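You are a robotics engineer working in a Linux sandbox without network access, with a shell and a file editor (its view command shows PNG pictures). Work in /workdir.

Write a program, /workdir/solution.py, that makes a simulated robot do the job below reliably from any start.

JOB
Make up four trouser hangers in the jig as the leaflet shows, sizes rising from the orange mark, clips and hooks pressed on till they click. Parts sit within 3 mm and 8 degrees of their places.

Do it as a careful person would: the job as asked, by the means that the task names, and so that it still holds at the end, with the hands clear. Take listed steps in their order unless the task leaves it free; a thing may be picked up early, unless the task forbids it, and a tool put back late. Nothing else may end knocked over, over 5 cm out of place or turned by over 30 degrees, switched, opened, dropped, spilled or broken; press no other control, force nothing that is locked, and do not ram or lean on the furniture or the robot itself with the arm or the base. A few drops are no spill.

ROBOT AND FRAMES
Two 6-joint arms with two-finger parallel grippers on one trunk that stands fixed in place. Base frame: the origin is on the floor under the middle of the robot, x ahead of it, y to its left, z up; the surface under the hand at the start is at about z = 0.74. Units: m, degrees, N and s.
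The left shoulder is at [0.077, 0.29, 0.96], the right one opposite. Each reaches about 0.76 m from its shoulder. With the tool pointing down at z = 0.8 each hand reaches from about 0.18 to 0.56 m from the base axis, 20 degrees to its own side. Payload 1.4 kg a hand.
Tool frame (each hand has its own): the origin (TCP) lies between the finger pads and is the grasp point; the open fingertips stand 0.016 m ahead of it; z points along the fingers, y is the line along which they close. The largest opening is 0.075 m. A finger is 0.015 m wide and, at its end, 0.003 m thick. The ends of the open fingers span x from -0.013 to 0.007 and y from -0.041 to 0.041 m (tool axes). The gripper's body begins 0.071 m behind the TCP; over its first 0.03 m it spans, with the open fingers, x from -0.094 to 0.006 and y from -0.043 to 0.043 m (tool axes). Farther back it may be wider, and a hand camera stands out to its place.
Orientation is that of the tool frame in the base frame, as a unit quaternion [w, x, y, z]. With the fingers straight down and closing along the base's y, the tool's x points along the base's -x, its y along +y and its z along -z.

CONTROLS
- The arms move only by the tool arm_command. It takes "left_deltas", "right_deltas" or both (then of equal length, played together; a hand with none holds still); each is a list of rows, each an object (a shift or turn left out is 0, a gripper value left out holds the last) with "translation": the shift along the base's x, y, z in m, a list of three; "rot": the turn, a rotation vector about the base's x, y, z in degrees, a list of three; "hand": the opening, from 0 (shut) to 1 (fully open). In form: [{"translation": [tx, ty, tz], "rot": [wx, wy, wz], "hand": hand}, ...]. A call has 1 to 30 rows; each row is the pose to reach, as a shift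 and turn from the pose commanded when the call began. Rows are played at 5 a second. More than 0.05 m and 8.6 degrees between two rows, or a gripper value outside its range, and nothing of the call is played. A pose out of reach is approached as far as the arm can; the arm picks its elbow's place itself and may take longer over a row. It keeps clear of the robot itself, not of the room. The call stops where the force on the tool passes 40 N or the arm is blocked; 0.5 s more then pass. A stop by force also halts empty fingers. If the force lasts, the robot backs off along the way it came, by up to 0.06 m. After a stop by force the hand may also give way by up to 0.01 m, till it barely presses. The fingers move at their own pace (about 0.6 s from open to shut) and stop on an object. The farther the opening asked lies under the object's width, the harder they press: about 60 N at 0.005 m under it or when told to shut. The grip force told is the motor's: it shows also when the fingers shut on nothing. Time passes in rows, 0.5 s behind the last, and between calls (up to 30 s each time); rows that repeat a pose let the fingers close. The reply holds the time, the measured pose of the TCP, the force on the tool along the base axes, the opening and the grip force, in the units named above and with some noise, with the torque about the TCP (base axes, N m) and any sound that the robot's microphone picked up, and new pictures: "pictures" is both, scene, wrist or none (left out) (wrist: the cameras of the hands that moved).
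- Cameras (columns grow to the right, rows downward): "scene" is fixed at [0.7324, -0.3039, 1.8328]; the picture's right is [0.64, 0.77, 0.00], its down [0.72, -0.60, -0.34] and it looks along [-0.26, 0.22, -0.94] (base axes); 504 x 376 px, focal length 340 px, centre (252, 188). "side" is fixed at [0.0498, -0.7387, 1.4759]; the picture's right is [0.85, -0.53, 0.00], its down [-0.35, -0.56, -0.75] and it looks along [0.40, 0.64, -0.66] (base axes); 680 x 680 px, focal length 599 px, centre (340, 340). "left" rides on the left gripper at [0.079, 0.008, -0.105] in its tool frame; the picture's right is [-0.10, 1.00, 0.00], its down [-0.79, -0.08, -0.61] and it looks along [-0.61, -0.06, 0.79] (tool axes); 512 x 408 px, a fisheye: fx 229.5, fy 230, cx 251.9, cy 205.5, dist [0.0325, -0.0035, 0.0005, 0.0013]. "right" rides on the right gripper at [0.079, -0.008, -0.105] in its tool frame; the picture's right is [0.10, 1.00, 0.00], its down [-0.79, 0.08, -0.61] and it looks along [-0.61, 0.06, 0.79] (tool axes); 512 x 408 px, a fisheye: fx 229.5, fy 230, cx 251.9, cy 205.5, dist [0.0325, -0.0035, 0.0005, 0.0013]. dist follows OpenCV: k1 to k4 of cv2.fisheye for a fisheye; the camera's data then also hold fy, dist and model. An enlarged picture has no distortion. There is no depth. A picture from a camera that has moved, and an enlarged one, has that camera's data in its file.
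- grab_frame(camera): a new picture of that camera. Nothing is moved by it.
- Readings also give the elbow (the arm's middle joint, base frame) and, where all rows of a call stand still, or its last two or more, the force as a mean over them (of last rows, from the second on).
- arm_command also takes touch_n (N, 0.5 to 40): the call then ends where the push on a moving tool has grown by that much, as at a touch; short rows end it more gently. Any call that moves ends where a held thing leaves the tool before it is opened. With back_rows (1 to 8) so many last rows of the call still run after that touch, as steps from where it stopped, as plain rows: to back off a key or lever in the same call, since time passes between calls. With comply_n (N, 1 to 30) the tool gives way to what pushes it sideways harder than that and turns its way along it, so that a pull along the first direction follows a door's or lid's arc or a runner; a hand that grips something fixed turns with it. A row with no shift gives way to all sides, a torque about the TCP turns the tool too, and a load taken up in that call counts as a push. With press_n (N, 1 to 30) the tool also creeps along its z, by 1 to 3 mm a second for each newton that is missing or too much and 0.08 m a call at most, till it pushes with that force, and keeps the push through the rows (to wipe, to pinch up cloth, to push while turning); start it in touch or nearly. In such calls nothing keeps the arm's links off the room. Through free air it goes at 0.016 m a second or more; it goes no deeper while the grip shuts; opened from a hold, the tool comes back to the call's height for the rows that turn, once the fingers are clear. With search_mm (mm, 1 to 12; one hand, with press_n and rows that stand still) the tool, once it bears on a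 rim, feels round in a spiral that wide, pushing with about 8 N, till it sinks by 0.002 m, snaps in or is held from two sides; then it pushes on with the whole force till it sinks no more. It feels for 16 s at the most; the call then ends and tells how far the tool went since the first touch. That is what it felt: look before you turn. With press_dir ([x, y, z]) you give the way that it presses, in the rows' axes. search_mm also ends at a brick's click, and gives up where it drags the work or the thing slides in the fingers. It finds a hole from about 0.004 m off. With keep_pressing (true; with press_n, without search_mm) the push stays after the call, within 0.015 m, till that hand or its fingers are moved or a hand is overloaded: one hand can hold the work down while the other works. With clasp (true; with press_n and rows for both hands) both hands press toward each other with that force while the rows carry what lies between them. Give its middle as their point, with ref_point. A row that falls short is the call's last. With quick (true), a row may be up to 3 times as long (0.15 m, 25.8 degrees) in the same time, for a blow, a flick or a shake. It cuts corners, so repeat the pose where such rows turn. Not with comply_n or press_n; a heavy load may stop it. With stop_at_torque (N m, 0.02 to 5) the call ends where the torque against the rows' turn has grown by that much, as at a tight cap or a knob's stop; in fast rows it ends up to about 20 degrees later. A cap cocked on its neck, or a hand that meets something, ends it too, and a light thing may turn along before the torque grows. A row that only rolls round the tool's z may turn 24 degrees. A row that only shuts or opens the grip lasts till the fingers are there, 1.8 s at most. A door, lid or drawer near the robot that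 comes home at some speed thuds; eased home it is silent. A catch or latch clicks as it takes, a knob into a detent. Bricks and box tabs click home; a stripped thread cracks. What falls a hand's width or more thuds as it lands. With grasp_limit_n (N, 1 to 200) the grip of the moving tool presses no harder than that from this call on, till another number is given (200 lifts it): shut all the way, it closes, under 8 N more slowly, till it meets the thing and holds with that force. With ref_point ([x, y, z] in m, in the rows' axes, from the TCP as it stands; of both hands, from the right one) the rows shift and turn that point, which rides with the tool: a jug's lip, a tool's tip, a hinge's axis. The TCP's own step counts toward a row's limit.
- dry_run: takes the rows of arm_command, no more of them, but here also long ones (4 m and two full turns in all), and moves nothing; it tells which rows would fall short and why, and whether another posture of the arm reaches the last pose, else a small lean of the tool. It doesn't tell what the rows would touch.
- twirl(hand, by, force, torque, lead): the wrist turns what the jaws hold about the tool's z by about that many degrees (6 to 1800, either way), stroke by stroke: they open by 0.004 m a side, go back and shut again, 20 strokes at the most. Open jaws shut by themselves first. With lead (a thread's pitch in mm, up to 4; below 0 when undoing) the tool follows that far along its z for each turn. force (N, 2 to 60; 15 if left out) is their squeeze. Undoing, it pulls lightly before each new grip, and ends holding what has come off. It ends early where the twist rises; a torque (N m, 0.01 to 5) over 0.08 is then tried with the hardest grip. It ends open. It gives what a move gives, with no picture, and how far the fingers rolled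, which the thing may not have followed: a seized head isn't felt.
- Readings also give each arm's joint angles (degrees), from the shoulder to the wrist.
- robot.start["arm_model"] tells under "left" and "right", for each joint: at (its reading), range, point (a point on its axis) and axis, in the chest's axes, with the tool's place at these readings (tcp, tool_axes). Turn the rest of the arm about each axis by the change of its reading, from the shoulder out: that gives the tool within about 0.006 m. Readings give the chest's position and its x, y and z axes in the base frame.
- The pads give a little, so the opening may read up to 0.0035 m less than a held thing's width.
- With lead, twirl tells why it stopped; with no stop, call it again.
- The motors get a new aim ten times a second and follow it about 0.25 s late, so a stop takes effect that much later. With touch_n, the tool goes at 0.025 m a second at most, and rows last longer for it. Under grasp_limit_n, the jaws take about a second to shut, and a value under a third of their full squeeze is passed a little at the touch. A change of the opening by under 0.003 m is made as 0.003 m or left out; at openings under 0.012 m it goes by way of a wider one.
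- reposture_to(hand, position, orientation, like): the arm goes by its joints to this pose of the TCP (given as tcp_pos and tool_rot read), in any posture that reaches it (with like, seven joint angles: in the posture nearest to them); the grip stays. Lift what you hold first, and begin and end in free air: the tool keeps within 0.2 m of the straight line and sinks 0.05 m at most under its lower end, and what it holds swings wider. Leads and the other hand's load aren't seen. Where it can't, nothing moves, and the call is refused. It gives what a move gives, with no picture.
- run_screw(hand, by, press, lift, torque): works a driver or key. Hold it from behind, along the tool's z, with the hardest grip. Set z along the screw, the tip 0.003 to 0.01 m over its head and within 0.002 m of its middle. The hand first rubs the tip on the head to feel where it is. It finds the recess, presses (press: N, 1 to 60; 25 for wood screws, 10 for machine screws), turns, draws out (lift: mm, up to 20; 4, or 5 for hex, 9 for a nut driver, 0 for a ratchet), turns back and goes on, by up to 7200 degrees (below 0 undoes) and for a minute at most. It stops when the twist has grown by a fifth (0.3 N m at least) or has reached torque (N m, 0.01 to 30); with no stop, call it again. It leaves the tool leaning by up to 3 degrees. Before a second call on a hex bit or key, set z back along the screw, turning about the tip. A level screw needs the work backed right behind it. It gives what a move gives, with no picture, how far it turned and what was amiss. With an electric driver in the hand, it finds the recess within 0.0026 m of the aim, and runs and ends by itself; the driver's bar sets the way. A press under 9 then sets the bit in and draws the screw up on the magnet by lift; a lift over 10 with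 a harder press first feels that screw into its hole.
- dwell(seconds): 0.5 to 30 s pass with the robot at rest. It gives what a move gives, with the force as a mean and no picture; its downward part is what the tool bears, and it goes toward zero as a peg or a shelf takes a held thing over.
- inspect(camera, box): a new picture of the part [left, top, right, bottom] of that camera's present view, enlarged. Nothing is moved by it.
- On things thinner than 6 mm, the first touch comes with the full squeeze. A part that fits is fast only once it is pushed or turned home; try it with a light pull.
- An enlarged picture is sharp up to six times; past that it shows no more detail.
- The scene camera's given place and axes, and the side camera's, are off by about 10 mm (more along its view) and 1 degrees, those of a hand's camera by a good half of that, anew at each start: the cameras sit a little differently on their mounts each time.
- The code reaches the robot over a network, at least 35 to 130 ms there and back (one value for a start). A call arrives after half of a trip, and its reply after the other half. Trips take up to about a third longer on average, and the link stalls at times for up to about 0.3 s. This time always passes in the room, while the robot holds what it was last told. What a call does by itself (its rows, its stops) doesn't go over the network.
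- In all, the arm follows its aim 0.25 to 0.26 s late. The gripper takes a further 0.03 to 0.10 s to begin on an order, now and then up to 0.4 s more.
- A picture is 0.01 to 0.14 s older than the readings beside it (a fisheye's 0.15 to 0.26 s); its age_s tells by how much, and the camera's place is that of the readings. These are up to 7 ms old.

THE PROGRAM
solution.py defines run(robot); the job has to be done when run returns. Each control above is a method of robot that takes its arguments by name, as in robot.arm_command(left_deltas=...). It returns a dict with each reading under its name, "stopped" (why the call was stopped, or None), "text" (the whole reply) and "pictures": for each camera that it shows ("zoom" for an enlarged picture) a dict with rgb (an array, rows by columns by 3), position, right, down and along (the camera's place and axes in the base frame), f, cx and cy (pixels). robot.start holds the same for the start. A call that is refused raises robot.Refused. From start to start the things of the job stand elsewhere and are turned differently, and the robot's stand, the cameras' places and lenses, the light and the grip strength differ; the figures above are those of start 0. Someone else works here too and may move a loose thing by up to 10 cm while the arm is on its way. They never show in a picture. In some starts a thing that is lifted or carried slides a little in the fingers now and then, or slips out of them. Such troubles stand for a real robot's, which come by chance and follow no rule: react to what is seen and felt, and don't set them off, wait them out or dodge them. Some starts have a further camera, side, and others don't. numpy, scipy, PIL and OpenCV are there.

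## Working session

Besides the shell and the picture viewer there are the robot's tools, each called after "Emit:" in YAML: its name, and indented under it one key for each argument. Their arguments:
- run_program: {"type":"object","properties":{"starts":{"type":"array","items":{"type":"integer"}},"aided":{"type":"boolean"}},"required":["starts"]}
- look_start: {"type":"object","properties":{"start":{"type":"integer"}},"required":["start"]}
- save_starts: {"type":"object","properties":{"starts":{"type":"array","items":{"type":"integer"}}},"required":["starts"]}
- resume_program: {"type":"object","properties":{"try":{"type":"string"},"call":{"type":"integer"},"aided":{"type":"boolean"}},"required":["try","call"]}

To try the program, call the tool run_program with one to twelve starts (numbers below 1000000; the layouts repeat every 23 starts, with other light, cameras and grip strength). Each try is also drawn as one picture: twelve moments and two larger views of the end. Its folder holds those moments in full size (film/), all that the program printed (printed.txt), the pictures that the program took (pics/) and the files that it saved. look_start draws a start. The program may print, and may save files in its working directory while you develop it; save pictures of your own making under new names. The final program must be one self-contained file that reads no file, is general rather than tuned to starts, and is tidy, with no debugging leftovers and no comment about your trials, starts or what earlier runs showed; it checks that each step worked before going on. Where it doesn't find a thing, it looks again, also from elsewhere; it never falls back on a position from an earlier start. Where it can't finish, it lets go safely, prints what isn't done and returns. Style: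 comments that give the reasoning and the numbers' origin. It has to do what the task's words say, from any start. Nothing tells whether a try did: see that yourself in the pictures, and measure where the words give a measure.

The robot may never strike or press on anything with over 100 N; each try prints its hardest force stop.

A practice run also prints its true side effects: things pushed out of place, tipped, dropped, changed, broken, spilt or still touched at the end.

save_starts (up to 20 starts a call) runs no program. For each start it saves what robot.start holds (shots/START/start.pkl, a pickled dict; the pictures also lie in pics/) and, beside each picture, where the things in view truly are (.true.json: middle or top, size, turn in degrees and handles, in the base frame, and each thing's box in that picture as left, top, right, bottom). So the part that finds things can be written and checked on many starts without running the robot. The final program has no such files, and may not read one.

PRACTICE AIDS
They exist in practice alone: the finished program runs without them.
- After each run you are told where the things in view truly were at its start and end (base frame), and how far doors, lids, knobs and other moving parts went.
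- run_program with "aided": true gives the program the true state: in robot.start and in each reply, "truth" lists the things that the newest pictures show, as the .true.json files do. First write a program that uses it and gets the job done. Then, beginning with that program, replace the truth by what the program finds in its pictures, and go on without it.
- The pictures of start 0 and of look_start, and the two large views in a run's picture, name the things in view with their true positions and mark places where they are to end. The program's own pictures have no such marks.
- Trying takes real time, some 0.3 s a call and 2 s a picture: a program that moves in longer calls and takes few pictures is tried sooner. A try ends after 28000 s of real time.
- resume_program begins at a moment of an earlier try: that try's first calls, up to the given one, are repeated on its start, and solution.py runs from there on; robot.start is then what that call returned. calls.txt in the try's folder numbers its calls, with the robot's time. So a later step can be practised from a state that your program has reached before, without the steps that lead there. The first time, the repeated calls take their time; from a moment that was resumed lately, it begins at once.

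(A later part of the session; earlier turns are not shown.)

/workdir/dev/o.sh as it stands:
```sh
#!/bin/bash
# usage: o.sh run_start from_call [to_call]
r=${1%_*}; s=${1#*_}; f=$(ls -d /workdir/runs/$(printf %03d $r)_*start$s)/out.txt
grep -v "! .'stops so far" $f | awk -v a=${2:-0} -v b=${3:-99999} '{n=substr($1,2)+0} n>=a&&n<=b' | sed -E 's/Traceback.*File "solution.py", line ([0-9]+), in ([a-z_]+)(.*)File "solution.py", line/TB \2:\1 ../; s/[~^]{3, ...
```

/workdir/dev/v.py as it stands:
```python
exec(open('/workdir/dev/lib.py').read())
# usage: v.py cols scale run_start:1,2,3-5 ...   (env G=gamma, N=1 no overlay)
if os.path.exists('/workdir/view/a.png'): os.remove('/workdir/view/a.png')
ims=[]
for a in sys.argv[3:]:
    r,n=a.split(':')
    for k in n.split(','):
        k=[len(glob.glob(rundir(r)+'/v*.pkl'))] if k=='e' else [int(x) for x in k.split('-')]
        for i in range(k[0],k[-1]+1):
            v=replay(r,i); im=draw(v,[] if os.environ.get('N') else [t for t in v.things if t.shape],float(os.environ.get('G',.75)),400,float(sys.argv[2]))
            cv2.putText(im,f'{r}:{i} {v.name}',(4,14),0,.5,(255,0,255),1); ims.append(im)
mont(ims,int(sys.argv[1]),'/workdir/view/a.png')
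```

```bash
cd /workdir && cat src/arm.py src/parts.py exp/dbg.py
```

```text
# ---------------------------------------------------------------- cameras and arms
def camera_pose(picture):
    u, _, v = np.linalg.svd(np.array([picture['right'], picture['down'], picture['along']]).T)
    return pose(u @ v, picture['position'])


class Trouble(Exception):
    """A step did not work out."""


class Link:
    """The robot, with its newest readings."""

    def __init__(self, robot):
        self.robot, self.read, self.lenses = robot, dict(robot.start), robot.start['pictures']
        self.clicks = 0

    def call(self, name, **arguments):
        try:
            reply = getattr(self.robot, name)(**arguments)
        except self.robot.Refused as refusal:
            raise Trouble(f'the robot refused a call ({refusal})') from None
        self.read.update(reply)
        # A part snaps as it goes home, and pops if it comes off again.
        heard = ' '.join(line for line in reply['text'].split('\n') if line.startswith('heard'))
        self.clicks += heard.count('snap') + heard.count('click') - heard.count('pop')
        return reply

    def enlarge(self, camera, T, points, margin):
        """A picture of the points and a margin round them, from the camera thought to be at T."""
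        lens = self.lenses[camera]
        c = apply(inv(T), np.atleast_2d(points))
        far = np.linalg.norm(c, axis=1)[:, None]
        sideways = np.cross(c, [0, 1, 0]) / far
        c = np.vstack([c + s * margin * d for s in (-1, 1) for d in (sideways, np.cross(c, sideways) / far)])
        if 'dist' in lens:
            r = np.hypot(c[:, 0], c[:, 1]) + 1e-9
            angle = np.minimum(np.arctan2(r, c[:, 2]), 62 * DEG)
            # An enlarged picture is rectified, so the corners of a wide one would take up most of it.
            flat = np.clip(c[:, :2] * (angle * (1 + lens['dist'][0] * angle ** 2) / r)[:, None], [-0.62, -0.8], [0.62, 0.7])
        else:
            flat = c[:, :2] / c[:, 2:]
        pixels = flat * lens['f'] + [lens['cx'], lens['cy']]
        size = np.array(lens['rgb'].shape[1::-1])
        low = np.clip(np.floor(pixels.min(0)), 0, size - 30)
        high = np.clip(np.ceil(pixels.max(0)), low + 30, size)
        return self.call('inspect', camera=camera, box=[int(v) for v in (*low, *high)])['pictures']['zoom']


class Arm:
    STIFFNESS = np.array([330, 435, 370, 14, 14, 14])
    # Unknowns: camera shift and turn on its mount, joint zeros, sag of four joints, shift of the base.
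    DOUBT = np.r_[[0.005] * 3, [0.4 * DEG] * 3, np.array([1.5, 1, 1, 2.5, 2.5, 3]) * DEG,
                  np.array([0.06, 0.15, 0.3, 0.3]) * DEG, 0.02, 0.02, 0.004, 0.7 * DEG, 0.7 * DEG]

    def __init__(self, link, side):
        self.link, self.side = link, side
        self.errors, self.errors_cov = np.zeros(len(self.DOUBT)), np.diag(self.DOUBT ** 2)
        self.nominal_mount = inv(self.reading()[1]) @ camera_pose(link.lenses[side])
        self.load = self.held = self.balance = None

    def get(self, name):
        return self.link.read[f'{self.side}_{name}']

    def reading(self):
        """Joint angles and tool pose as read. The position is told more finely than the angles."""
        q = joints_of(self.side, self.get('joint angles'))
        return q, pose(fk(self.side, q)[:3, :3], self.get('tcp_pos'))

    def bent(self, q, errors):
        """How far the joints truly are from their readings: a zero error, and sag under the links' weight."""
        points, axes, T = chain(self.side, q)
        centres = np.array([*(points[1:4] + points[2:5]) / 2, apply(T, [-0.044, 0, -0.11])])
        weights = -9.81 * np.array([1.5, 1.0, 0.5, 1.1])
        levers = np.array([weights[j:] @ (centres[j:] - points[j + 1]) for j in range(4)])
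        torques = axes[1:5, 0] * levers[:, 1] - axes[1:5, 1] * levers[:, 0]
        return errors[6:12] + np.r_[0, errors[12:16] * torques, 0]

    def footing(self, errors):
        return pose(rot([*errors[19:], 0]), BASE[self.side] + errors[16:19]) @ pose(None, -BASE[self.side])

    def true_pose(self, q, errors=None):
        errors = self.errors if errors is None else errors
        return self.footing(errors) @ fk(self.side, q + self.bent(q, errors))

    def tool(self, errors=None):
        q, T = self.reading()
        true = self.true_pose(q, errors)
        true[:3, 3] += T[:3, 3] - fk(self.side, q)[:3, 3]
        return true

    def mount(self, errors=None):
        return nudged(self.nominal_mount, (self.errors if errors is None else errors)[:6])

    def camera(self, errors=None):
        return self.tool(errors) @ self.mount(errors)

    def posture(self, T):
        """Roughly the readings at which the tool is at T, for one pose or many."""
        return ik(self.side, shifted(T, -self.errors[16:19])) - self.errors[6:12]

    def ease(self, *poses):
        return np.minimum.reduce([leeway(self.posture(T)) for T in poses])

    def joints_for(self, T):
        """The readings at which the tool truly is at T."""
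        true = ik(self.side, inv(self.footing(self.errors)) @ T)
        if leeway(true - self.errors[6:12]) < -3:
            raise Trouble('a pose is out of reach')
        return np.clip(true - self.bent(true - self.errors[6:12], self.errors), LOW, HIGH)

    def slope(self, predict, errors):
        here = predict(errors)
        return np.array([pose_error(predict(errors + d), here) for d in 1e-4 * np.eye(len(errors))]).T / 1e-4

    def learn(self, predict, seen, cov):
        """Kalman update of the arm's errors from one measured pose."""
        errors = self.errors
        for _ in range(2):
            H = self.slope(predict, errors)
            gain = self.errors_cov @ H.T @ np.linalg.inv(H @ self.errors_cov @ H.T + cov)
            errors = self.errors + gain @ (pose_error(seen, predict(errors)) + H @ (errors - self.errors))
        self.errors, self.errors_cov = errors, self.errors_cov - gain @ H @ self.errors_cov

    def hand_things(self, T):
        half = self.get('finger_gap') / 2
        return [Thing(shape, T @ pose(None, (0, y, 0))) for shape, y in zip([*FINGERS, PALM], (-half, half, 0))]

    def look(self, points, margin, cov=None):
        """A picture is a quarter of a second old, so it only counts if the hand is at rest."""
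        for _ in range(3):
            T = self.camera()
            picture = self.link.enlarge(self.side, T, points, margin)
            if np.linalg.norm(pose_error(self.camera(), T) * np.repeat([1, 0.2], 3)) < 0.0007:
                break
            say('NOTE moving', pose_error(self.camera(), T) * U)  #D
            self.link.call('dwell', seconds=0.6)
        view = View(picture, T, spread(1.0, 0.25) if cov is None else cov)
        view.screens, view.balance = self.hand_things(self.tool()), self.balance
        return view

    def send(self, poses, origin, opening=None, **options):
        """Play poses (as read) as rows, which count from the pose `origin`."""
        hand = {} if opening is None else {'hand': float(np.clip(opening / 0.075, 0, 1))}
        rows = [{'translation': d[:3].tolist(), 'rot': (d[3:] / DEG).tolist(), **hand}
                for d in (pose_error(T, origin) for T in poses)]
        return self.link.call('arm_command', **{self.side + '_deltas': rows}, **options)

    def follow(self, waypoints, pace=1.0, **options):
        """Go through joint readings, in rows of at most 36 mm and 7 degrees times `pace`, easing in and out."""
        q, origin = self.reading()
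        fine = [origin]
        for goal in waypoints:
            n = int(np.abs(goal - q).max() / DEG) + 1
            fine += [fk(self.side, q + (goal - q) * (k + 1) / n) for k in range(n)]
            q = goal
        moves = np.array([pose_error(b, a) for a, b in zip(fine, fine[1:])])
        cost = np.maximum(np.linalg.norm(moves[:, :3], axis=1) / 0.036, np.linalg.norm(moves[:, 3:], axis=1) / (7 * DEG))
        total = np.r_[0, np.cumsum(cost + 1e-9)]
        n = int(total[-1] / pace) + (3 if total[-1] > 0.15 else 1)
        sizes = np.minimum(1, np.minimum(np.arange(n) + 1, np.arange(n)[::-1] + 0.6) / 2)
        poses = []
        for at in np.cumsum(sizes) / sizes.sum() * total[-1]:
            k = min(np.searchsorted(total, at) - 1, len(moves) - 1)
            poses.append(nudged(fine[k], moves[k] * (at - total[k]) / (total[k + 1] - total[k])))
        poses += poses[-1:] * (1 + (n > 8))
        for k in range(0, len(poses), 30):
            stopped = self.send(poses[k:k + 30], origin, **options)['stopped']
            origin = poses[k:k + 30][-1]
            if stopped:
                raise Trouble(f'the {self.side} arm was stopped ({stopped})')

    def line(self, T, pace=0.35, **options):
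        """Take the tool straight to the true pose T."""
        here = self.tool()
        d = pose_error(T, here)
        n = int(max(np.linalg.norm(d[:3]) / 0.008, np.linalg.norm(d[3:]) / (3 * DEG))) + 1
        waypoints = [self.joints_for(nudged(here, d * (k + 1) / n)) for k in range(n)]
        self.follow(waypoints, pace, **options)

    def settle(self, T, within, tries=3):
        """Friction leaves the tool a millimetre or two off: send the rest until the readings agree."""
        goal = fk(self.side, self.joints_for(T))
        for _ in range(tries):
            now = self.reading()[1]
            d = pose_error(goal, now)
            if np.linalg.norm(d[:3]) < within and np.linalg.norm(d[3:]) < DEG:
                break
            self.send([nudged(now, d * np.repeat([0.9, 0.9 if np.linalg.norm(d[3:]) > 0.6 * DEG else 0], 3))], now)

    def grip(self, opening, force=None, rows=1):
        now = self.reading()[1]
        self.send([now] * rows, now, opening, **({} if force is None else {'grasp_limit_n': force}))
        return self.get('finger_gap')

    def feel(self):
        """Let the robot feel round for a hole under the held part. Its own search gets over the joints' friction."""
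        now = self.reading()[1]
        self.send([now] * 3, now, press_n=3, search_mm=4, press_dir=[0, 0, -1])

    def press(self, point):
        """Push straight down with a point of the tool's frame, ever harder, until something clicks.

        The wrist is so soft that a lower aim alone would swing the fingers sideways. So each joint is sent just as
        far ahead as its spring will give under the force. Play in the joints takes up a third of that again.
        """
        q, origin = self.reading()
        give = jacobian(self.side, q, apply(origin, point)).T @ -UP / self.STIFFNESS
        clicks, aims = self.link.clicks, [origin]
        # The stiffest fit takes about 25 N, and at 40 N the robot stops by itself.
        while self.link.clicks == clicks and len(aims) < 15 and self.get('wrist_force')[2] < 33:
            aims.append(fk(self.side, q + 4 * len(aims) * give))
            if self.send([aims[-1]] * 2, aims[-2])['stopped']:
                return
            say('press', 4 * len(aims) - 4, (apply(self.reading()[1], point) - apply(origin, point)) * 1000, self.get('wrist_force'))  #D
        self.send(aims[:0:-1] or aims, aims[-1])


# ---------------------------------------------------------------- the parts, in mm
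def jig_pieces():
    pieces = [box((-115, 115), (-130, 130), (0, 4)), box((-115.2, -101), (-70, 70), (0, 4.3))]
    gaps = [-118.85, -90, -30, 30, 90, 118.85]
    for s in (-1, 1):
        pieces.append(box((-115, 115), (s * 110, s * 130), (4, 41)))
        pieces.append([(x, s * y, z) for x in (-115, 115)
                       for y, z in ((120.6, 41), (130, 41), (130, 52), (122.7, 52), (120.6, 48.6))])
        pieces += [box((a + 3.85, b - 3.85), (s * 110, s * 120.6), (41, 48.6))
                   + box((a + 5.85, b - 5.85), (s * 110, s * 120.6), (52,)) for a, b in zip(gaps, gaps[1:])]
    return pieces


SOCKETS = [(95, 187 + 66 * k) for k in range(4)]
PEGS = [(x, -190 - 62 * k) for x in (-55, -135) for k in range(4)]


def board_pieces():
    """The board that the jig is fixed to, with its holders for hooks, clips and bars."""
    return ([box((-190, 150), (-430, 430), (-10, 0))]
            + [lathe([(r, 0), (r, z)], 16, at) for at in SOCKETS for r, z in ((7.8, 15.7), (2.6, 16))]
            + [box((x - 3, x + 3), (y - 12, y + 12), (0, 18)) for x, y in PEGS]
            + [box((x + s * 4.5, x + s * 9.5), (y - 5.5, y + 5.5), (0, 10))
               for x in range(-145, 12, 52) for y in (245, 335) for s in (-1, 1)])


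def bar_pieces(sides=24):
    bumps = [[(x, s * at + y, z) for x in (-3.6, 3.6) for y, z in ((-3.5, 17.5), (0, 22.5), (3.5, 17.5))]
             for s in (-1, 1) for at in (60.5, 89.5)]
    return [box((-3.45, 3.45), (-119.8, 119.8), (0.7, 17.5)), lathe([(10, 3.7), (10, 21.1)], sides),
            lathe([(5.9, 21.1), (5.9, 38)], sides), lathe([(2.5, 37), (2.5, 38.25)], 12)] + bumps


def clip_pieces():
    pieces = [box((-8.1, 8.1), (-11, 11), (41, 45))]
    for s in (-1, 1):
        for profile in (((6, 0), (8.1, 0), (8.1, 41), (4, 41), (4, 4.4)), ((4.6, 45), (8.1, 45), (9.5, 55.7), (6.9, 56))):
            pieces.append([(s * x, y, z) for y in (-11, 11) for x, z in profile])
        pieces.append(box((s * 8.1, s * 8.7), (-4, 4), (20, 44)))
    return pieces


def marker_pieces(sides=24):
    return [lathe([(11, 0), (11, 16)], sides), lathe([(6.4, -0.25), (6.4, 16.25)], sides)]


LOOP_Z, LOOP_R = 72.7, 20.3
WIRE = np.array([(0, 30.3), (0, 45.9)] + [(-LOOP_R * math.cos(a), LOOP_Z + LOOP_R * math.sin(a))
                                        for a in np.linspace(-71, 200, 15) * DEG])


def hook_pieces(sides=24):
    runs = np.diff(WIRE, axis=0)
    runs /= np.linalg.norm(runs, axis=1)[:, None]
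    mitres = np.vstack([runs[:1], runs]) + np.vstack([runs, runs[-1:]])
    mitres *= 2 / (mitres * mitres).sum(1)[:, None]
    rings = [[(a, y + b * v, z - b * u) for a, b, _ in lathe([(1.6, 0)], sides // 2)]
             for (y, z), (u, v) in zip(WIRE, mitres)]
    return [lathe([(1.3, 0), (2, 1.2), (2, 14)], sides // 2), lathe([(7.5, 14), (7.5, 27.3), (3.8, 30.3)], sides)] + \
        [a + b for a, b in zip(rings, rings[1:])]


def finger_pieces(s):
    """The finger on side s of the tool, with its pad in the plane y = 0."""
    levels = [box((back, 7), (s * inner, s * outer), (z,)) for z, back, inner, outer in (
        (14.5, -5.5, 0, 2.9), (-11.4, -26.9, 0.5, 7.5), (-37.8, -51.4, 2.5, 17.9), (-53, -98, 3.5, 23), (-71, -98, 4, 24))]
    return [a + b for a, b in zip(levels, levels[1:])]


JIG, BAR, CLIP, MARKER, HOOK = (Shape(jig_pieces() + board_pieces(), 2.5), Shape(bar_pieces()), Shape(clip_pieces(), 0.8),
                                Shape(marker_pieces(), 0.7), Shape(hook_pieces(), fuzz=0.45))
# A clip's outline is nearly the same end for end: only its steel spring and its bridge tell which is the top.
CLIP.telltale = cKDTree(CLIP.points).query(CLIP.points * [1, 1, -1] + [0, 0, 0.056])[0] > 0.002
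FINGERS = [Shape(finger_pieces(s)) for s in (-1, 1)]
PALM = Shape([box((-97, 7), (-44, 44), (-90, -64))], 6)


import re, pickle, time, traceback, sys
NP=[0]; CALLS=[0]; T00=time.time(); KEEP=[]
np.set_printoptions(precision=1,suppress=True,linewidth=170,legacy='1.25')
U=np.array([1000,1000,1000,57.3,57.3,57.3])
def who():
    f=sys._getframe(2); n=[]
    while f and len(n)<2:
        if f.f_code.co_name not in('refit','watch'): n.append(f.f_code.co_name)
        f=f.f_back
    return {'check_grip':'held','pick':'pre','hand_over':'offer','aim':'target','fit':'after'}.get(n[0],n[0])
def say(*a,tag=0):
    if tag==1: a=(who(),)+a[1:]
    if tag==2: a=a+('<'.join(f.name for f in traceback.extract_tb(a[1].__traceback__)[::-1]),)
    with open('out.txt','a') as f: f.write(f'c{CALLS[0]} p{NP[0]+1} '+' '.join(' '.join(str(x) for x in a).split()).replace('[ ','[').replace(' ]',']').replace('. ',' ').replace('.]',']').replace(', ',' ')+'\n')
def desc(g):
    h=f"{g.arm.side[0].upper()} hold{np.round(g.hold.centre*1000)} w{g.hold.width*1000:.0f}"
    if g.T is None: return h
    T=g.T; return h+' y%d l%d t%d'%(math.atan2(-T[0,1],T[1,1])/DEG,math.atan2(-T[2,0],-T[2,2])/DEG,math.asin(T[2,1])/DEG)
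_call=Link.call
def _logged(s,name,**k):
    r=_call(s,name,**k); CALLS[0]+=1
    extra=[t for t in r['text'].split('\n') if t and not t.startswith(('left_','right_','chest','time','left joints','right joints')) and 'times; it' not in t and 'stops so far' not in t and 'since the first touch' not in t and 'it sank and bears' not in t]
    if extra and name not in('grab_frame','dry_run'): say('  !',re.sub(r'hand out of reach, approached as far as the arm can: |rows? [-0-9, ]+:?|the arm would |; the commanded pose.*|\(the readings are from.*','',str(extra))[:200])
    return r
Link.call=_logged
def shot(v,things,name):
    NP[0]+=1; name=name or who()
    names={id(v):k for k,v in dict(JIG=JIG,BAR=BAR,CLIP=CLIP,MARKER=MARKER,HOOK=HOOK,F0=FINGERS[0],F1=FINGERS[1],PALM=PALM).items()}
    pack=lambda t:(names.get(id(t.shape)),getattr(getattr(t,'kind',None),'name',None),t.T.copy(),t.cov.copy(),getattr(t,'prior',None))
    pickle.dump(dict(name=name,call=CALLS[0],jpg=cv2.imencode('.jpg',v.raw.clip(0,255).astype(np.uint8),[1,97,cv2.IMWRITE_JPEG_SAMPLING_FACTOR,cv2.IMWRITE_JPEG_SAMPLING_FACTOR_444])[1],T=v.T,f=v.f,centre=v.centre,things=[pack(t) for t in things],screens=[pack(t) for t in v.screens if t not in things],balance=getattr(v,'balance',None)),open(f'v{NP[0]:03d}.pkl','wb'))
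def dump(job,seat):
    ix=lambda p:job.parts.index(p) if p in job.parts else None
    pickle.dump(dict(jig=job.jig,scene=job.scene,floor=job.floor,parts=[(p.kind.name,{k:v for k,v in vars(p).items() if k not in('kind','shape','prior')}) for p in job.parts],
        seat=job.seats.index(seat),seats=[ix(s.part) for s in job.seats],q=[a.reading()[0] for a in job.arms],gaps=[a.get('finger_gap') for a in job.arms],
        lenses={c:{**{k:v for k,v in p.items() if k!='rgb'},'shape':p['rgb'].shape} for c,p in job.link.lenses.items()},
        arms=[({k:v for k,v in vars(a).items() if k not in('link','load','held')},a.load and (ix(a.load),a.load.kind.holds.index(a.held.hold),a.held.T,a.held.grip,a.held.opening)) for a in job.arms]),open(f'd{CALLS[0]:04d}.pkl','wb'))
def restore(robot,d):
    robot.start['pictures']={c:{**p,'rgb':np.zeros(p['shape'],np.uint8)} for c,p in d['lenses'].items()}
    job=Job(robot); K={k.name:k for k in KINDS}; job.jig,job.scene,job.floor=d['jig'],d['scene'],d['floor']
    for n,v in d['parts']: p=Part(K[n],v['T']); vars(p).update(v); job.parts.append(p)
    job.seats=seats_of(job.jig)
    for s,i in zip(job.seats,d['seats']): s.part=None if i is None else job.parts[i]
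    for a,(v,h) in zip(job.arms,d['arms']):
        vars(a).update(v)
        if h: a.load=job.parts[h[0]]; a.held=Grasp(a,a.load.kind.holds[h[1]],*h[2:],0)
    return job
def final_look(job):
    p=job.link.enlarge('scene',job.scene,apply(job.jig,box((-.115,.115),(-.13,.13),(0,.15))),.01)
    shot(View(p,job.scene),[],'end')
if 'run' in globals(): main=run
def resumed(robot,upto=20):
    job=restore(robot,STATE)
    for seat in job.seats[:upto]:
        if not seat.part: job.fill(seat)
    job.leave(); final_look(job)
def run(robot):
    try: main(robot)
    except Exception: say('CRASH',traceback.format_exc()); print('CRASH')
    pickle.dump(KEEP,open('keep.pkl','wb'))
    say('END real %d s cpu %d s'%(time.time()-T00,time.process_time()))
```

```bash
cd /workdir && cat src/survey.py && sed -n 28,42p src/cell.py
```

```text
# ---------------------------------------------------------------- finding things from above
BOARD_TOP, TABLE_TOP = 0.749, 0.739


def ramp(value, zero, one):
    return np.clip((value - zero) / (one - zero), 0, 1)


def tints(rgb):
    """Log ratios red/green and green/blue, which light and shade leave alone."""
    logs = np.log(np.maximum(rgb, 0) + 6)
    return logs[..., 0] - logs[..., 1], logs[..., 1] - logs[..., 2]


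def from_above(views, frame, half, pixel):
    """Pictures from one spot as a single one that looks straight down on a rectangle about `frame`.

    Rows run along the frame's x, columns along its y. Later pictures add detail to the first.
    """
    eye = apply(inv(frame), views[0].T[:3, 3])
    x, y = np.meshgrid(*(np.arange(-h, h, pixel) for h in half), indexing='ij')
    ground = apply(frame, np.dstack([x, y, np.zeros_like(x)]))
    image = None
    for view in views:
        pixels = view.project(ground)
        rgb, shown = view.sample(view.raw, pixels).astype(np.float32), view.inside(pixels, 0)
        if image is None:
            first, image, covered = rgb, rgb.copy(), shown
        elif shown.any():
            # Each picture has its own exposure: give it the broad light of the first.
            light = [cv2.blur(a * shown[..., None], (45, 45)) + 1e-3 for a in (first, rgb)]
            image[shown] = (rgb * light[0] / light[1])[shown]
    picture = {'rgb': image, 'f': eye[2] / pixel, 'cx': (eye[1] + half[1]) / pixel + 0.5, 'cy': (eye[0] + half[0]) / pixel + 0.5}
    top = View(picture, frame @ pose(np.array([[0, 1, 0], [1, 0, 0], [0, 0, -1]]), eye))
    top.ground, top.pixel, top.covered = ground, pixel, covered
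    return top


def spot_jig(view):
    """Likely poses of the jig, best first: an orange strip at the edge of a dark square."""
    top = from_above([view], pose(None, (0.45, 0, BOARD_TOP)), (0.4, 0.5), 0.002)
    redness, light = tints(top.rgb)[0] * top.covered, np.log(top.rgb[..., 0] + 6)
    u, v = np.meshgrid(*[np.arange(-190, 191, 2)] * 2, indexing='ij')
    found = []
    for yaw in np.arange(-24, 25, 3) * DEG:
        x, y = u * math.cos(yaw) + v * math.sin(yaw), np.abs(v * math.cos(yaw) - u * math.sin(yaw))
        strip, square = np.maximum(np.abs(x + 108) - 7, y - 70), np.maximum(np.abs(x) - 115, y - 130)
        score = 0
        for image, weight, distance in ((redness, 1, strip), (light, -0.25, square)):
            inner, outer = distance < 0, (distance > 2) & (distance < 16)
            score += weight * cv2.filter2D(image, -1, (inner / inner.sum() - outer / outer.sum()).astype(np.float32))
        best = np.unravel_index(np.argmax(score), score.shape)
        found.append((score[best], pose(rz(yaw), top.ground[best])))
    return [T for _, T in sorted(found, key=lambda f: -f[0])]


def levelled(T, z):
    return pose(rz(math.atan2(T[1, 0], T[0, 0])), (*T[:2, 3], z))


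def darker_inside(inside, outside):
    return 0.15 + 0.85 * ramp(np.log((outside[..., 0] + 6) / (inside[..., 0] + 6)), -0.1, 0.1)


def ground(jig, points):
    """The height of the table, the board or the jig's floor under each point."""
    local = apply(inv(jig), points)
    x, y = local[..., 0], np.abs(local[..., 1])
    return TABLE_TOP + 0.01 * ((np.abs(x + 0.02) < 0.17) & (y < 0.43)) + 0.004 * ((np.abs(x) < 0.115) & (y < 0.13))


def colour_share(name, rgb):
    """How well colours, in which the table is grey, suit a part: 0 to 1."""
    rg, gb = tints(rgb)
    if name == 'yellow marker':
        return ramp(gb - 2.2 * np.abs(rg), 0.15, 0.4)
    if name == 'green marker':
        return ramp(-rg, 0.15, 0.35) * ramp(gb, 0, 0.15)
    if name == 'blue marker':
        return ramp(-rg, 0.15, 0.35) * ramp(-gb, 0.15, 0.3)
    if name == 'red marker':
        return ramp(rg - np.abs(gb), 0.15, 0.4)
    return ramp(np.abs(rg) + np.abs(gb), 0.6, 0.35)


def darkness(top, rgb):
    """How much darker each place is than the lightest of its surroundings, 0 to 1."""
    light = np.log(rgb[..., 0] + 6)
    size = round(0.045 / top.pixel)
    return ramp(cv2.morphologyEx(light, cv2.MORPH_CLOSE, np.ones((size, size), np.uint8)) - light, 0.25, 0.55)


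def spread_out(features, count):
    """Indices of so many rows that lie far from each other."""
    chosen, gap = [], np.full(len(features), np.inf)
    for _ in range(count):
        chosen.append(int(np.argmax(gap)))
        gap = np.minimum(gap, np.linalg.norm(features - features[chosen[-1]], axis=1))
    return chosen


def stencil(shape, R, count=40):
    """A part lying as R says, from straight above: its pose, edge points, their normals' angles, inner points."""
    corners = shape.corners @ R.T
    T = pose(R, -np.r_[(corners.min(0) + corners.max(0))[:2] / 2, corners[:, 2].min()])
    camera = View({'rgb': np.zeros((40, 40, 3)), 'f': 100, 'cx': 20, 'cy': 20}, pose(DOWN, (0.001, 0.002, 2)))
    points, out, outline, _ = camera.edges(Thing(shape, T), 600)
    angles = np.arctan2(out[:, 1], out[:, 0])
    pick = spread_out(np.c_[points[:, :2], 0.01 * np.cos(2 * angles), 0.01 * np.sin(2 * angles)], count)
    inner = (points - 0.0025 * out)[outline]
    return T, points[pick], angles[pick], inner[spread_out(inner[:, :2], 14)]


def candidates(top, kind, allowed, most):
    """The poses at which a part's stencil lies best on the edges and colours of a view from above."""
    def halved(image):
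        return cv2.GaussianBlur(image.astype(np.float32), (0, 0), 1.5)[::2, ::2]

    rgb = top.rgb * top.balance
    colour = colour_share(kind.name, rgb) * (darkness(top, rgb) if kind.shape is CLIP else 1) * allowed
    xx, yy, xy = (halved((a * b).mean(2)) for a, b in ((top.dy, top.dy), (top.dx, top.dx), (top.dx, top.dy)))
    gate = halved(cv2.dilate(colour, np.ones((5, 5)))) / (xx + yy + halved(2 * top.grain + 0.008 * rgb[..., 1]) ** 2)
    layers = [gate * ((xx - yy) * math.cos(a) + 2 * xy * math.sin(a)) for a in np.arange(12) * math.pi / 6] + [halved(colour)]
    step, (rows, columns), lifted = 2 * top.pixel, gate.shape, {}
    pad, eye = round(0.13 / step), top.T[:3, 3]

    def window(layer, point):
        """The layer, shifted so that a point of the stencil falls on the stencil's origin."""
        key = layer, round(point[2] / 0.006)
        if key not in lifted:
            shrink = 1 - key[1] * 0.006 / (eye[2] - BOARD_TOP)
            warp = np.c_[shrink * np.eye(2), (1 - shrink) * top.centre / 2 + pad]
            lifted[key] = cv2.warpAffine((layers[layer] * 100).astype(np.int16), warp, (columns + 2 * pad, rows + 2 * pad))
        r, c = pad + round(point[0] / step), pad + round(point[1] / step)
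        return lifted[key][r:r + rows, c:c + columns]

    best, which, poses = np.zeros(gate.shape, np.float32), np.zeros(gate.shape, int), []
    for R, span in kind.rests:
        T, points, angles, inner = stencil(kind.shape, R)
        for yaw in np.arange(0, span * DEG, 0.004 / np.linalg.norm(points[:, :2], axis=1).max()):
            turn = rz(yaw)
            edges = sum(window(round((a + yaw) * 12 / math.pi) % 12, p) for a, p in zip(angles, points @ turn.T))
            score = edges.astype(np.float32) * sum(window(12, p) for p in inner @ turn.T) / (1e4 * len(points) * len(inner))
            which[score > best] = len(poses)
            best = np.maximum(best, score)
            poses.append(pose(turn) @ T)
    peaks = np.argwhere((best == cv2.dilate(best, np.ones((7, 7)))) & (best > 0.1))
    peaks = sorted(map(tuple, peaks), key=lambda p: -best[p])[:most]
    axes = top.T[:3, :3] @ [[0, 1, 0], [1, 0, 0], [0, 0, -1]]
    return [(best[r, c], pose(axes, top.ground[2 * r, 2 * c]) @ poses[which[r, c]]) for r, c in peaks]


class Kind:
    def __init__(self, name, shape, count, centre, rests):
        self.name, self.shape, self.count, self.rests = name, shape, count, rests
        self.centre, self.stands = np.array([0, 0, centre / 1000]), []


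UPRIGHT, ON_FACE, ON_BACK, ON_SIDE = np.eye(3), ry(90 * DEG), ry(-90 * DEG), rx(90 * DEG)
BARS = Kind('bar', BAR, 4, 11, [(UPRIGHT, 180), (ON_FACE, 360)])
CLIPS = Kind('clip', CLIP, 8, 29, [(ON_FACE, 360), (ON_SIDE, 360)])
MARKERS = [Kind(f'{colour} marker', MARKER, 1, 8, [(UPRIGHT, 1), (ON_FACE, 180), (ry(35 * DEG), 360)])
           for colour in ('yellow', 'green', 'blue', 'red')]
HOOKS = Kind('hook', HOOK, 4, 38, [(ON_FACE, 360), (ON_BACK, 360)])
KINDS = [BARS, CLIPS, *MARKERS, HOOKS]
# Clips and hooks may also stand in their holders on the board.
CLIPS.stands = [pose(None, (x, y, 0)) for x, y in PEGS]
HOOKS.stands = [pose(rz(yaw * DEG), (x, y, 0.002)) for x, y in SOCKETS for yaw in range(0, 360, 30)]


def table_balance(top, jig):
    """Channel gains that make the table just beside the board grey."""
    local = apply(inv(jig), top.ground[::4, ::4])
    outside = np.maximum(np.abs(local[..., 0] + 0.02) - 0.17, np.abs(local[..., 1]) - 0.43)
    colours = top.rgb[::4, ::4][(outside > 0.01) & (outside < 0.035) & top.covered[::4, ::4]] + 1
    return np.median(colours[:, 1:2] / colours, axis=0)


def skin(pieces, spacing):
    """Points all over the faces of convex pieces, about so far apart."""
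    points = []
    for corners in pieces:
        for triangle in corners[ConvexHull(corners).simplices]:
            sides = np.linalg.norm(np.roll(triangle, 1, 0) - np.roll(triangle, 2, 0), axis=1)
            a, b, c = np.roll(triangle, -np.argmax(sides), 0)
            u, v = np.meshgrid(*(np.linspace(0, 1, int(np.linalg.norm(p - a) / spacing * 1.3) + 2) for p in (b, c)))
            points.append(a + np.c_[u.ravel(), v.ravel()][(u + v).ravel() < 1.0001] @ [b - a, c - a])
    points = np.vstack([*pieces, *points])
    return points[np.unique(np.rint(points / spacing) @ [1, 1e4, 1e8], return_index=True)[1]]


for each in KINDS:
    each.skin = skin(each.shape.pieces, 0.0015)
    each.coarse = skin(each.shape.pieces, 0.004)


class Part(Thing):
    def __init__(self, kind, T, cov=None):
        super().__init__(kind.shape, T, cov)
        self.kind, self.score, self.troubles = kind, 0.0, 0

    def centre(self):
        return apply(self.T, self.kind.centre)

    def doubt(self, mm, degrees, axes=np.eye(3), pivot=None):
        """Set the covariance from a doubt about the place of the centre (or a pivot) and the turn about it."""
        lever = np.eye(6)
        lever[:3, 3:] = np.cross(np.eye(3), self.T[:3, 3] - (self.centre() if pivot is None else pivot)).T
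        self.cov = lever @ spread(mm, degrees, axes) @ lever.T

    def let_rest(self, jig):
        """Tilt and lower the part as its weight would, on the ground under it."""
        centre = self.centre()
        points = apply(self.T, self.kind.coarse)
        slopes = np.linspace(-1, 1, 25) * np.abs(np.linspace(-1, 1, 25)) * 0.3
        slopes = np.array([(a, b) for a in slopes for b in slopes])
        lift = ((ground(jig, points) - points[:, 2]) - slopes @ (points - centre)[:, :2].T).max(1)
        k = np.argmin(lift + 0.001 * np.linalg.norm(slopes, axis=1))
        self.T = pose(rot([slopes[k, 1], -slopes[k, 0], 0]), centre + [0, 0, lift[k]]) @ pose(None, -centre) @ self.T

    def likeness(self, balance):
        """A function that tells how well the colours within and beyond an edge suit this part's outline."""
        def coloured(inside, outside):
            # Gloss pales a marker's colour toward its rim, so only the change across the edge counts.
            change = sum(w * (a - b) for w, a, b in zip(self.kind.hue, tints(inside), tints(outside)))
            return 0.1 + 0.9 * ramp(change, -0.02, 0.1)

        def grey(inside, outside):
            within, beyond = (colour_share(self.kind.name, rgb * balance) for rgb in (inside, outside))
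            return 0.1 + 0.9 * ramp(within - beyond, -0.5, 0) * ramp(within, 0, 0.5)

        return darker_inside if self.shape is CLIP else coloured if self.shape is MARKER else grey

    def adopt(self, fitted, view):
        self.T, self.cov, self.score = fitted.T, fitted.cov, fitted.score
        if self.shape is MARKER and print_upright(view, self) < -0.1:
            say('NOTE flipped', self.kind.name)  #D
            self.T = self.flipped()

    def flipped(self):
        return turned(self.T, rot(math.pi * self.T[:3, 0]), apply(self.T, (0, 0, 0.028 if self.shape is CLIP else 0.008)))


def label(size):
    """The print on a third of a marker's wall, unrolled at 4 pixels a millimetre: a digit and a Y, 8 mm high."""
    band = np.zeros((56, 92), np.float32)
    for sign, left, width in ((str(size), 0, 24), ('Y', 26, 29)):
        big = cv2.putText(np.zeros((140, 140), np.uint8), sign, (20, 115), cv2.FONT_HERSHEY_SIMPLEX, 4, 255, 4)
        big = cv2.dilate(big, np.ones((11, 11), np.uint8))
        x, y, w, h = cv2.boundingRect(big)
        band[12:44, left:left + width] = cv2.resize(big[y:y + h, x:x + w], (width, 32), interpolation=cv2.INTER_AREA)
    return cv2.GaussianBlur(np.tile(band, 3), (0, 0), 1)


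for each, size, hue in zip(MARKERS, (2, 4, 6, 8), ((-0.3, 1), (-1, 0.3), (-0.7, -0.7), (1, -0.2))):
    each.label, each.hue = label(size), hue


def print_upright(view, marker):
    """Some 0.2 to 0.4 if a marker's print is the way up that it is thought to be, as much below zero if it is not."""
    eye = apply(inv(marker.T), view.T[:3, 3]) - marker.kind.centre
    if abs(unit(eye)[2]) > 0.88:
        return 0.0
    turn, z = np.meshgrid(math.atan2(eye[1], eye[0]) + np.arange(-44, 44) / 44, np.arange(55.5, 8, -1) / 4000)
    points = apply(marker.T, np.dstack([0.011 * np.cos(turn), 0.011 * np.sin(turn), z]))
    if view.hidden(points[::4, ::4].reshape(-1, 3)).mean() > 0.2 or not view.inside(view.project(points)).all():
        return 0.0
    light = np.log(view.sample(view.raw, view.project(points)) + 6)
    # The print is black on yellow and white on the other colours.
    ink = -light.max(2) if marker.kind is MARKERS[0] else light.min(2)
    ink = (ink - np.percentile(ink, 10, axis=0)).astype(np.float32)
    up, down = (cv2.matchTemplate(marker.kind.label, a.copy(), cv2.TM_CCOEFF_NORMED).max() for a in (ink, ink[::-1, ::-1]))
    return float(up - down) * (max(up, down) > 0.6)


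def overlap(a, b):
    """The share of part a that, seen from above, lies on part b."""
    if np.linalg.norm(a.centre() - b.centre()) > 0.25:
        return 0
    tree = cKDTree(apply(b.T, b.kind.coarse)[:, :2])
    return np.mean(tree.query(apply(a.T, a.kind.coarse)[:, :2])[0] < 0.003)


def find_parts(top, jig, wanted, allowed, most=30):
    """The parts of the wanted kinds that a view from above may show, the likeliest first."""
    found = []
    for kind in wanted:
        for score, T in candidates(top, kind, allowed, 4 if kind.count == 1 else most):
            part = Part(kind, T)
            seen = part.centre()
            part.let_rest(jig)
            sight = seen - top.T[:3, 3]
            part.T[:2, 3] += sight[:2] * (part.centre()[2] - seen[2]) / sight[2]
            part.doubt((2, 2, 1), (1, 1, 1) if kind is BARS else (4, 4, 3))
            part.score = math.sqrt(score * Fit(part).observe(top, part, part.likeness(top.balance), need=0.2))
            found.append(part)
        for T in kind.stands:
            part = Part(kind, jig @ T, spread((2, 2, 1), (1.5, 1.5, 10)))
            if top.inside(top.project(apply(part.T, kind.shape.corners))).all():
                part.score = 0.85 * Fit(part).observe(top, part, part.likeness(top.balance), need=0.2)
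                found.append(part)
    kept = []
    for part in sorted(found, key=lambda p: -p.score):
        if all(overlap(part, other) < 0.2 for other in kept):
            kept.append(part)
    return kept

    def ways(self, arm, start, goal):
        """Paths to try: the tool goes straight, then in ever higher arches, then by random detours."""
        share = np.linspace(0, 1, int(np.abs(goal - start).max() / (5 * DEG)) + 8)[:, None]
        plain = start + share * (goal - start)
        a, b = fk(arm.side, start)[:3, 3], fk(arm.side, goal)[:3, 3]
        for height in (0, 0.025, 0.05, 0.09, 0.15):
            path = plain.copy()
            for q, aim in zip(path, a + share * (b - a) + height * np.minimum(1, 6 * share * (1 - share)) * UP):
                for _ in range(3):
                    at = fk(arm.side, q)[:3, 3]
                    J = jacobian(arm.side, q, at)[:, :3]
                    q[:3] = np.clip(q[:3] + np.linalg.solve(J.T @ J + 0.004 * np.eye(3), J.T @ (aim - at)), LOW[:3], HIGH[:3])
            yield path
        for size in np.linspace(5, 50, 200) * DEG:
            yield np.clip(plain + np.sin(share * math.pi * [1, 2]) @ (self.dice.normal(size=(2, 6)) * [[size], [size / 3]]), LOW, HIGH)
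```

```bash
cd /workdir && cat src/fit.py | sed -n 1,251p
```

```text
# ---------------------------------------------------------------- shapes
def box(x, y, z):
    return [(a, b, c) for a in x for b in y for c in z]


def lathe(profile, sides=24, at=(0, 0)):
    turn = np.arange(sides) * 2 * math.pi / sides
    return [(at[0] + r * math.cos(a), at[1] + r * math.sin(a), z) for r, z in profile for a in turn]


class Shape:
    """A rigid thing as a union of convex pieces (corner lists in mm), with points along its edges."""

    def __init__(self, pieces, step=1.0, fuzz=0.15):
        self.fuzz = fuzz / 1000
        self.pieces = [np.asarray(p, float) / 1000 for p in pieces]
        planes, rows = [], []
        for k, corners in enumerate(self.pieces):
            hull = ConvexHull(corners)
            eq = hull.equations
            planes.append(eq[np.unique(eq.round(5) + 0.0, axis=0, return_index=True)[1]])
            for i, m in np.ndindex(hull.neighbors.shape):
                j = hull.neighbors[i, m]
                if i < j and eq[i, :3] @ eq[j, :3] < 0.9995:
                    a, b = corners[np.delete(hull.simplices[i], m)]
                    length = np.linalg.norm(b - a)
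                    n = max(1, round(length * 1000 / step))
                    rows += [(*(a + (b - a) * (t + 0.5) / n), *((b - a) / length), *eq[i, :3], *eq[j, :3], k)
                             for t in range(n)]
        most = max(map(len, planes))
        self.planes = np.array([np.vstack([p] + [p[:1]] * (most - len(p))) for p in planes])
        self.corners = np.vstack(self.pieces)
        self.lows = np.array([p.min(0) for p in self.pieces])
        self.highs = np.array([p.max(0) for p in self.pieces])
        # Where another piece covers one of an edge's two faces it is a joint and shows nothing.
        rows = np.array(rows)
        aside = 2e-4 * (rows[:, 6:9] - rows[:, 9:12])
        rows = rows[~(self.holds(rows[:, :3] + aside) | self.holds(rows[:, :3] - aside))]
        self.points, self.along, self.owner = rows[:, :3], rows[:, 3:6], rows[:, 12].astype(int)
        self.faces = rows[:, 6:12].reshape(-1, 2, 3)
        self.sharp = (self.faces[:, 0] * self.faces[:, 1]).sum(1) < 0.72
        self.telltale = np.ones(len(rows), bool)

    def holds(self, points):
        inside = np.zeros(len(points), bool)
        for planes in self.planes:
            inside |= (points @ planes[:, :3].T + planes[:, 3]).max(1) < -1e-6
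        return inside

    def first_hit(self, eye, points, shrink=0.0):
        """Where each ray from the eye first meets the shape (1: at its point, inf: never)."""
        rays = points - eye
        rays = np.where(np.abs(rays) < 1e-9, 1e-9, rays)
        a = (self.lows - eye)[None] / rays[:, None]
        b = (self.highs - eye)[None] / rays[:, None]
        ray, piece = np.nonzero(np.minimum(a, b).max(2) <= np.maximum(a, b).min(2))
        room = (-(self.planes[..., :3] @ eye + self.planes[..., 3]) - shrink)[piece]
        rate = np.einsum('nfk,nk->nf', self.planes[piece, :, :3], rays[ray])
        rate = np.where(np.abs(rate) < 1e-12, 1e-12, rate)
        enter = np.where(rate < 0, room / rate, -np.inf).max(1)
        leave = np.where(rate > 0, room / rate, np.inf).min(1)
        hit = (enter < leave) & (enter > 0)
        first = np.full(len(points), np.inf)
        np.minimum.at(first, ray[hit], enter[hit])
        return first


# ---------------------------------------------------------------- fitting shapes to pictures
class Thing:
    """A shape (or a camera) at a pose T, with the covariance of a shift and a turn in world axes."""

    def __init__(self, shape, T, cov=None):
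        self.shape, self.T = shape, T
        self.cov = np.zeros((6, 6)) if cov is None else cov


def spread(mm, degrees, axes=np.eye(3)):
    """A pose covariance from standard deviations along and about the given axes."""
    A = block_diag(axes * np.asarray(mm) / 1000, axes * np.asarray(degrees) * DEG)
    return A @ A.T


class View(Thing):
    """An enlarged picture: a pinhole camera whose pixel centres lie at half coordinates."""

    def __init__(self, picture, T, cov=None):
        super().__init__(None, T, cov)
        self.f, self.centre = picture['f'], np.array([picture['cx'], picture['cy']]) - 0.5
        self.raw = np.asarray(picture['rgb'], np.float32)
        self.rgb = cv2.GaussianBlur(self.raw, (0, 0), 0.9)
        self.size = np.array(self.rgb.shape[1::-1])
        self.dx = cv2.Sobel(self.rgb, -1, 1, 0, scale=1 / 8)
        self.dy = cv2.Sobel(self.rgb, -1, 0, 1, scale=1 / 8)
        self.grain = float(np.median(np.abs(self.dx.mean(2)))) + 0.05
        self.screens = []

    def project(self, points):
        c = apply(inv(self.T), points)
        return self.centre + self.f * c[..., :2] / np.maximum(c[..., 2:], 1e-4)

    def ray(self, pixels):
        flat = (np.asarray(pixels, float) - self.centre) / self.f
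        return np.concatenate([flat, np.ones(flat.shape[:-1] + (1,))], -1) @ self.T[:3, :3].T

    def inside(self, pixels, margin=3):
        return np.all((pixels > margin) & (pixels < self.size - 1 - margin), -1)

    def sample(self, image, pixels):
        pixels = np.asarray(pixels, np.float32)
        if pixels.ndim == 2:
            return self.sample(image, pixels[None])[0]
        return cv2.remap(image, pixels[..., 0], pixels[..., 1], cv2.INTER_LINEAR, borderMode=cv2.BORDER_REPLICATE)

    def hidden(self, points, but=None):
        out = np.zeros(len(points), bool)
        for screen in self.screens:
            if screen is not but:
                back = inv(screen.T)
                out |= screen.shape.first_hit(apply(back, self.T[:3, 3]), apply(back, points), 3e-4) < 0.995
        return out

    def edges(self, thing, most):
        """Visible edge points of a thing: place, outward normal of the sight plane, is it outline."""
        s, eye = thing.shape, apply(inv(thing.T), self.T[:3, 3])
        facing = np.einsum('esk,ek->es', s.faces, eye - s.points) > 0
        ids = np.nonzero((facing[:, 0] != facing[:, 1]) | (facing.all(1) & s.sharp))[0]
        ids = ids[self.inside(self.project(apply(thing.T, s.points[ids])))]
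        ids = thinned(ids, 2 * most)
        sight = s.points[ids] - eye
        far = np.linalg.norm(sight, axis=1)
        out = np.cross(s.along[ids], sight)
        across = np.linalg.norm(out, axis=1) + 1e-12
        out *= (np.where((out * s.faces[ids].sum(1)).sum(1) < 0, -1, 1) / across)[:, None]
        points = apply(thing.T, s.points[ids])
        seen = (s.first_hit(eye, s.points[ids], 5e-5) > 1 - 3e-4 / far) & (across > 0.3 * far)
        keep = thinned(np.nonzero(seen & ~self.hidden(points, thing))[0], most)
        outline = np.isinf(s.first_hit(eye, s.points[ids[keep]] + 4e-4 * out[keep]))
        return points[keep], out[keep] @ thing.T[:3, :3].T, outline, ids[keep]

    def steps_across(self, pixels, normals, reach, outline, likeness, keep=6):
        """The strongest colour steps along each normal: their offsets in pixels, and weights 0..1."""
        offsets = np.arange(-reach - 3, reach + 4)
        line = pixels[:, None] + offsets[None, :, None] * normals[:, None]
        dx, dy, rgb = (self.sample(image, line) for image in (self.dx, self.dy, self.rgb))
        nx, ny = normals[:, 0, None, None], normals[:, 1, None, None]
        across = np.sqrt(((dx * nx + dy * ny) ** 2).mean(2))
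        along = ((dy * nx - dx * ny) ** 2).mean(2)[:, 3:-3]
        a, b, c = across[:, 2:-4], across[:, 3:-3], across[:, 4:-2]
        # A real edge is a narrow peak; a shadow's soft border is as steep three pixels off.
        narrow = np.maximum(b - 0.7 * np.minimum(across[:, :-6], across[:, 6:]), 0) ** 2
        floor = (4 * self.grain + 0.012 * rgb[:, 3:-3].mean(2)) ** 2
        weight = narrow / (narrow + floor) * (b * b / (b * b + along + 1e-9)) ** 5
        weight *= (b >= a) & (b > c) & self.inside(line[:, 3:-3], 1)
        if likeness:
            like = likeness(rgb[:, 1:-5], rgb[:, 5:-1])
            weight *= np.where(outline[:, None], like, 0.6)
        place = offsets[3:-3] + np.clip(0.5 * (a - c) / np.minimum(a - 2 * b + c, -1e-6), -0.5, 0.5)
        best = np.argsort(-weight, 1)[:, :keep]
        return np.take_along_axis(place, best, 1), np.take_along_axis(weight, best, 1)


def thinned(ids, most):
    return ids if len(ids) <= most else ids[np.linspace(0, len(ids) - 1, most).astype(int)]


class Fit:
    """A Kalman filter over the poses of some things and cameras, fed with edges in pictures."""

    DRAWS = np.random.default_rng(0).normal(size=(1500, 6)) * np.linspace(0, 1, 1500)[:, None] ** 0.2 * 1.4

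    def __init__(self, *things):
        self.things = list(things)
        self.cov = block_diag(*(t.cov for t in things))

    def observe(self, view, thing, likeness=None, need=0.35, most=260):
        """Match the thing's edges in the view. Gives the share found; under `need` nothing changes."""
        before = [t.T for t in self.things]
        thing.prior = thing.T, thing.cov, view.T, view.cov  #D
        state, quality, self.support = np.zeros(len(self.cov)), 0.0, 0.0
        slots = [self.things.index(t) if t in self.things else None for t in (view, thing)]
        for attempt in range(3):
            points, out, outline, ids = view.edges(thing, most)
            if len(points) < 12:
                quality = 0.0
                break
            depth = (points - view.T[:3, 3]) @ view.T[:3, 2]
            normals = out @ view.T[:3, :2]
            flat = np.linalg.norm(normals, axis=1)
            scale = view.f / depth / flat
            J = np.zeros((len(points), len(state)))
            for slot, t, sign in zip(slots, (view, thing), (-1, 1)):
                if slot is not None:
                    J[:, 6 * slot:6 * slot + 6] = sign * scale[:, None] * np.hstack([out, np.cross(points - t.T[:3, 3], out)])
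            # Only six directions of the state move this thing in this view: work in those, whitened.
            values, vectors = np.linalg.eigh(self.cov)
            root = vectors * np.sqrt(np.maximum(values, 0))
            basis = root @ np.linalg.svd(J @ root, full_matrices=False)[2][:6].T
            A = J @ basis
            doubt = np.percentile(np.linalg.norm(A, axis=1), 85)
            sigma = math.hypot(0.7, thing.shape.fuzz * np.median(scale))
            reach = int(np.clip(3 * doubt if attempt == 0 else 0, 4 * sigma + 3, 90))
            place, weight = view.steps_across(view.project(points), normals / flat[:, None], reach, outline,
                                              likeness, 3 + reach // 8)
            place = place + (J @ state)[:, None]
            share = min(1.0, 40 / len(points))
            if attempt == 0:
                blur = max(sigma, doubt / 3)
                tries = self.best_draws(A, place, weight, blur, share, reach)
                blurs = np.geomspace(blur, sigma, 9)
            else:
                tries = np.linalg.lstsq(A, J @ state, rcond=1e-9)[0][None]
                blurs = np.geomspace(2 * sigma, sigma, 5)
            z, found, trust = self.settle(tries, A, place, weight, blurs, share)
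            moved = np.abs(A @ z - J @ state).max()
            state, quality = basis @ z, float(found[outline].mean() if likeness and outline.sum() > 11 else found.mean())
            for k, t in enumerate(self.things):
                t.T = nudged(before[k], state[6 * k:6 * k + 6])
            if moved < 2 and (attempt or reach < 12):
                break
        if quality < need:
            for t, T in zip(self.things, before):
                t.T = T
            return quality
        left = np.linalg.inv(np.eye(6) + A.T @ (A * trust[:, None]))
        self.cov = self.cov - basis @ (np.eye(6) - left) @ basis.T
        self.support = found[thing.shape.telltale[ids]].sum() / (thing.shape.telltale[ids].sum() + 2)
        for k, t in enumerate(self.things):
            t.cov = self.cov[6 * k:6 * k + 6, 6 * k:6 * k + 6]
        return quality

    def best_draws(self, A, place, weight, blur, share, reach):
        """Of many poses drawn from the prior, those whose edges lie best on the picture's."""
        grid = np.arange(-reach - 1, reach + 2)
        table = np.log(0.15 + (weight[..., None] * np.exp(-0.5 * ((grid - place[..., None]) / blur) ** 2)).max(1))
        cells = np.clip(np.rint(self.DRAWS @ A.T).astype(int) + reach + 1, 0, len(grid) - 1)
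        score = share * table[np.arange(len(A)), cells].sum(1) - 0.25 * (self.DRAWS ** 2).sum(1)
        return self.DRAWS[np.r_[0, np.argsort(-score)[:19]]]

    @staticmethod
    def settle(tries, A, place, weight, blurs, share):
        """Soft matching with a shrinking tolerance from each try; gives the best outcome."""
        for blur in [*blurs, blurs[-1], blurs[-1]]:
            near = weight * np.exp(-0.5 * ((place - (tries @ A.T)[..., None]) / (1.3 * blur)) ** 2)
            total = near.sum(2) + 1e-9
            trust = share * total / (total + 0.15) / blur ** 2
            H = np.eye(6) + (A.T * trust[:, None]) @ A
            tries = np.linalg.solve(H, ((trust * (near * place).sum(2) / total) @ A)[..., None])[..., 0]
        found = near.max(2)
        k = np.argmax(share * np.log(0.15 + found).sum(1) - 0.5 * (tries ** 2).sum(1))
        return tries[k], found[k], trust[k]
```

```bash
cd /workdir && W=170 dev/o.sh 25_1 322 350
```

```text
c322 p80 after clip [71 72] [0.6 -1.1 0] [0.1 0 0.1]
c322 p81 seated True 1.3 0.1 0
c325 p81 poke 4.0 L hold[0 0 45] w22 y0 l14 t0 [-1.4 0.6 0.7]
c326 p81 press 4 [-0.3 -0.1 -1] [1.2 0.6 3.4]
c327 p81 press 8 [-0.6 0 -1.6] [0.3 0.0 3.6]
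c328 p81 press 12 [-1.3 0.2 -2.2] [0.1 0.5 5.6]
c329 p81 press 16 [-1.4 0.6 -2.7] [1.5 -0.3 10.4]
c330 p81 press 20 [-2.2 1.5 -3.2] [2.8 -0.2 12.1]
c331 p81 ! ['heard: snap']
c331 p81 press 24 [-2.5 1.8 -4.6] [1.1 0.4 13.8]
c333 p81 === right clip 4
c335 p81 examine clip [56 57 33 35] [-0.2 -2.8 -0.8] at [116.7 -376.1 8.3] [-1 0 0]
c335 p82 route pass 3.4 R hold[0 0 10] w22 y-5 l35 t0
c337 p82 pre clip [82 83] [2.8 -2.4 -1.4] [-0.9 -0.3 -0.3]
c340 p83 ! ['heard: thud']
c340 p83 closed 0.0213 0.022 [0 -1.5 -0.2 -0.3 -0.3 -0.5] [-1.1 -0.5 1.7]
c341 p83 ! ['heard: thud']
c342 p83 held clip [54 52] [3.5 -0.4 0.2] [0.7 -0.9 -1]
c342 p84 step pass 3.0 L hold[0 0 45] w22
c345 p84 offer clip [75 75] [-3.1 -5.7 3.2] [-0.1 -0 -0.2]
c348 p85 closed 0.0214 0.022 [0.1 0.5 -1.2 -0 0 0] [0.1 0.0 0.7]
```

```bash
cd /workdir && python3 dev/v.py 3 0.8 25_1:81-83
```

```text
(no output)
```

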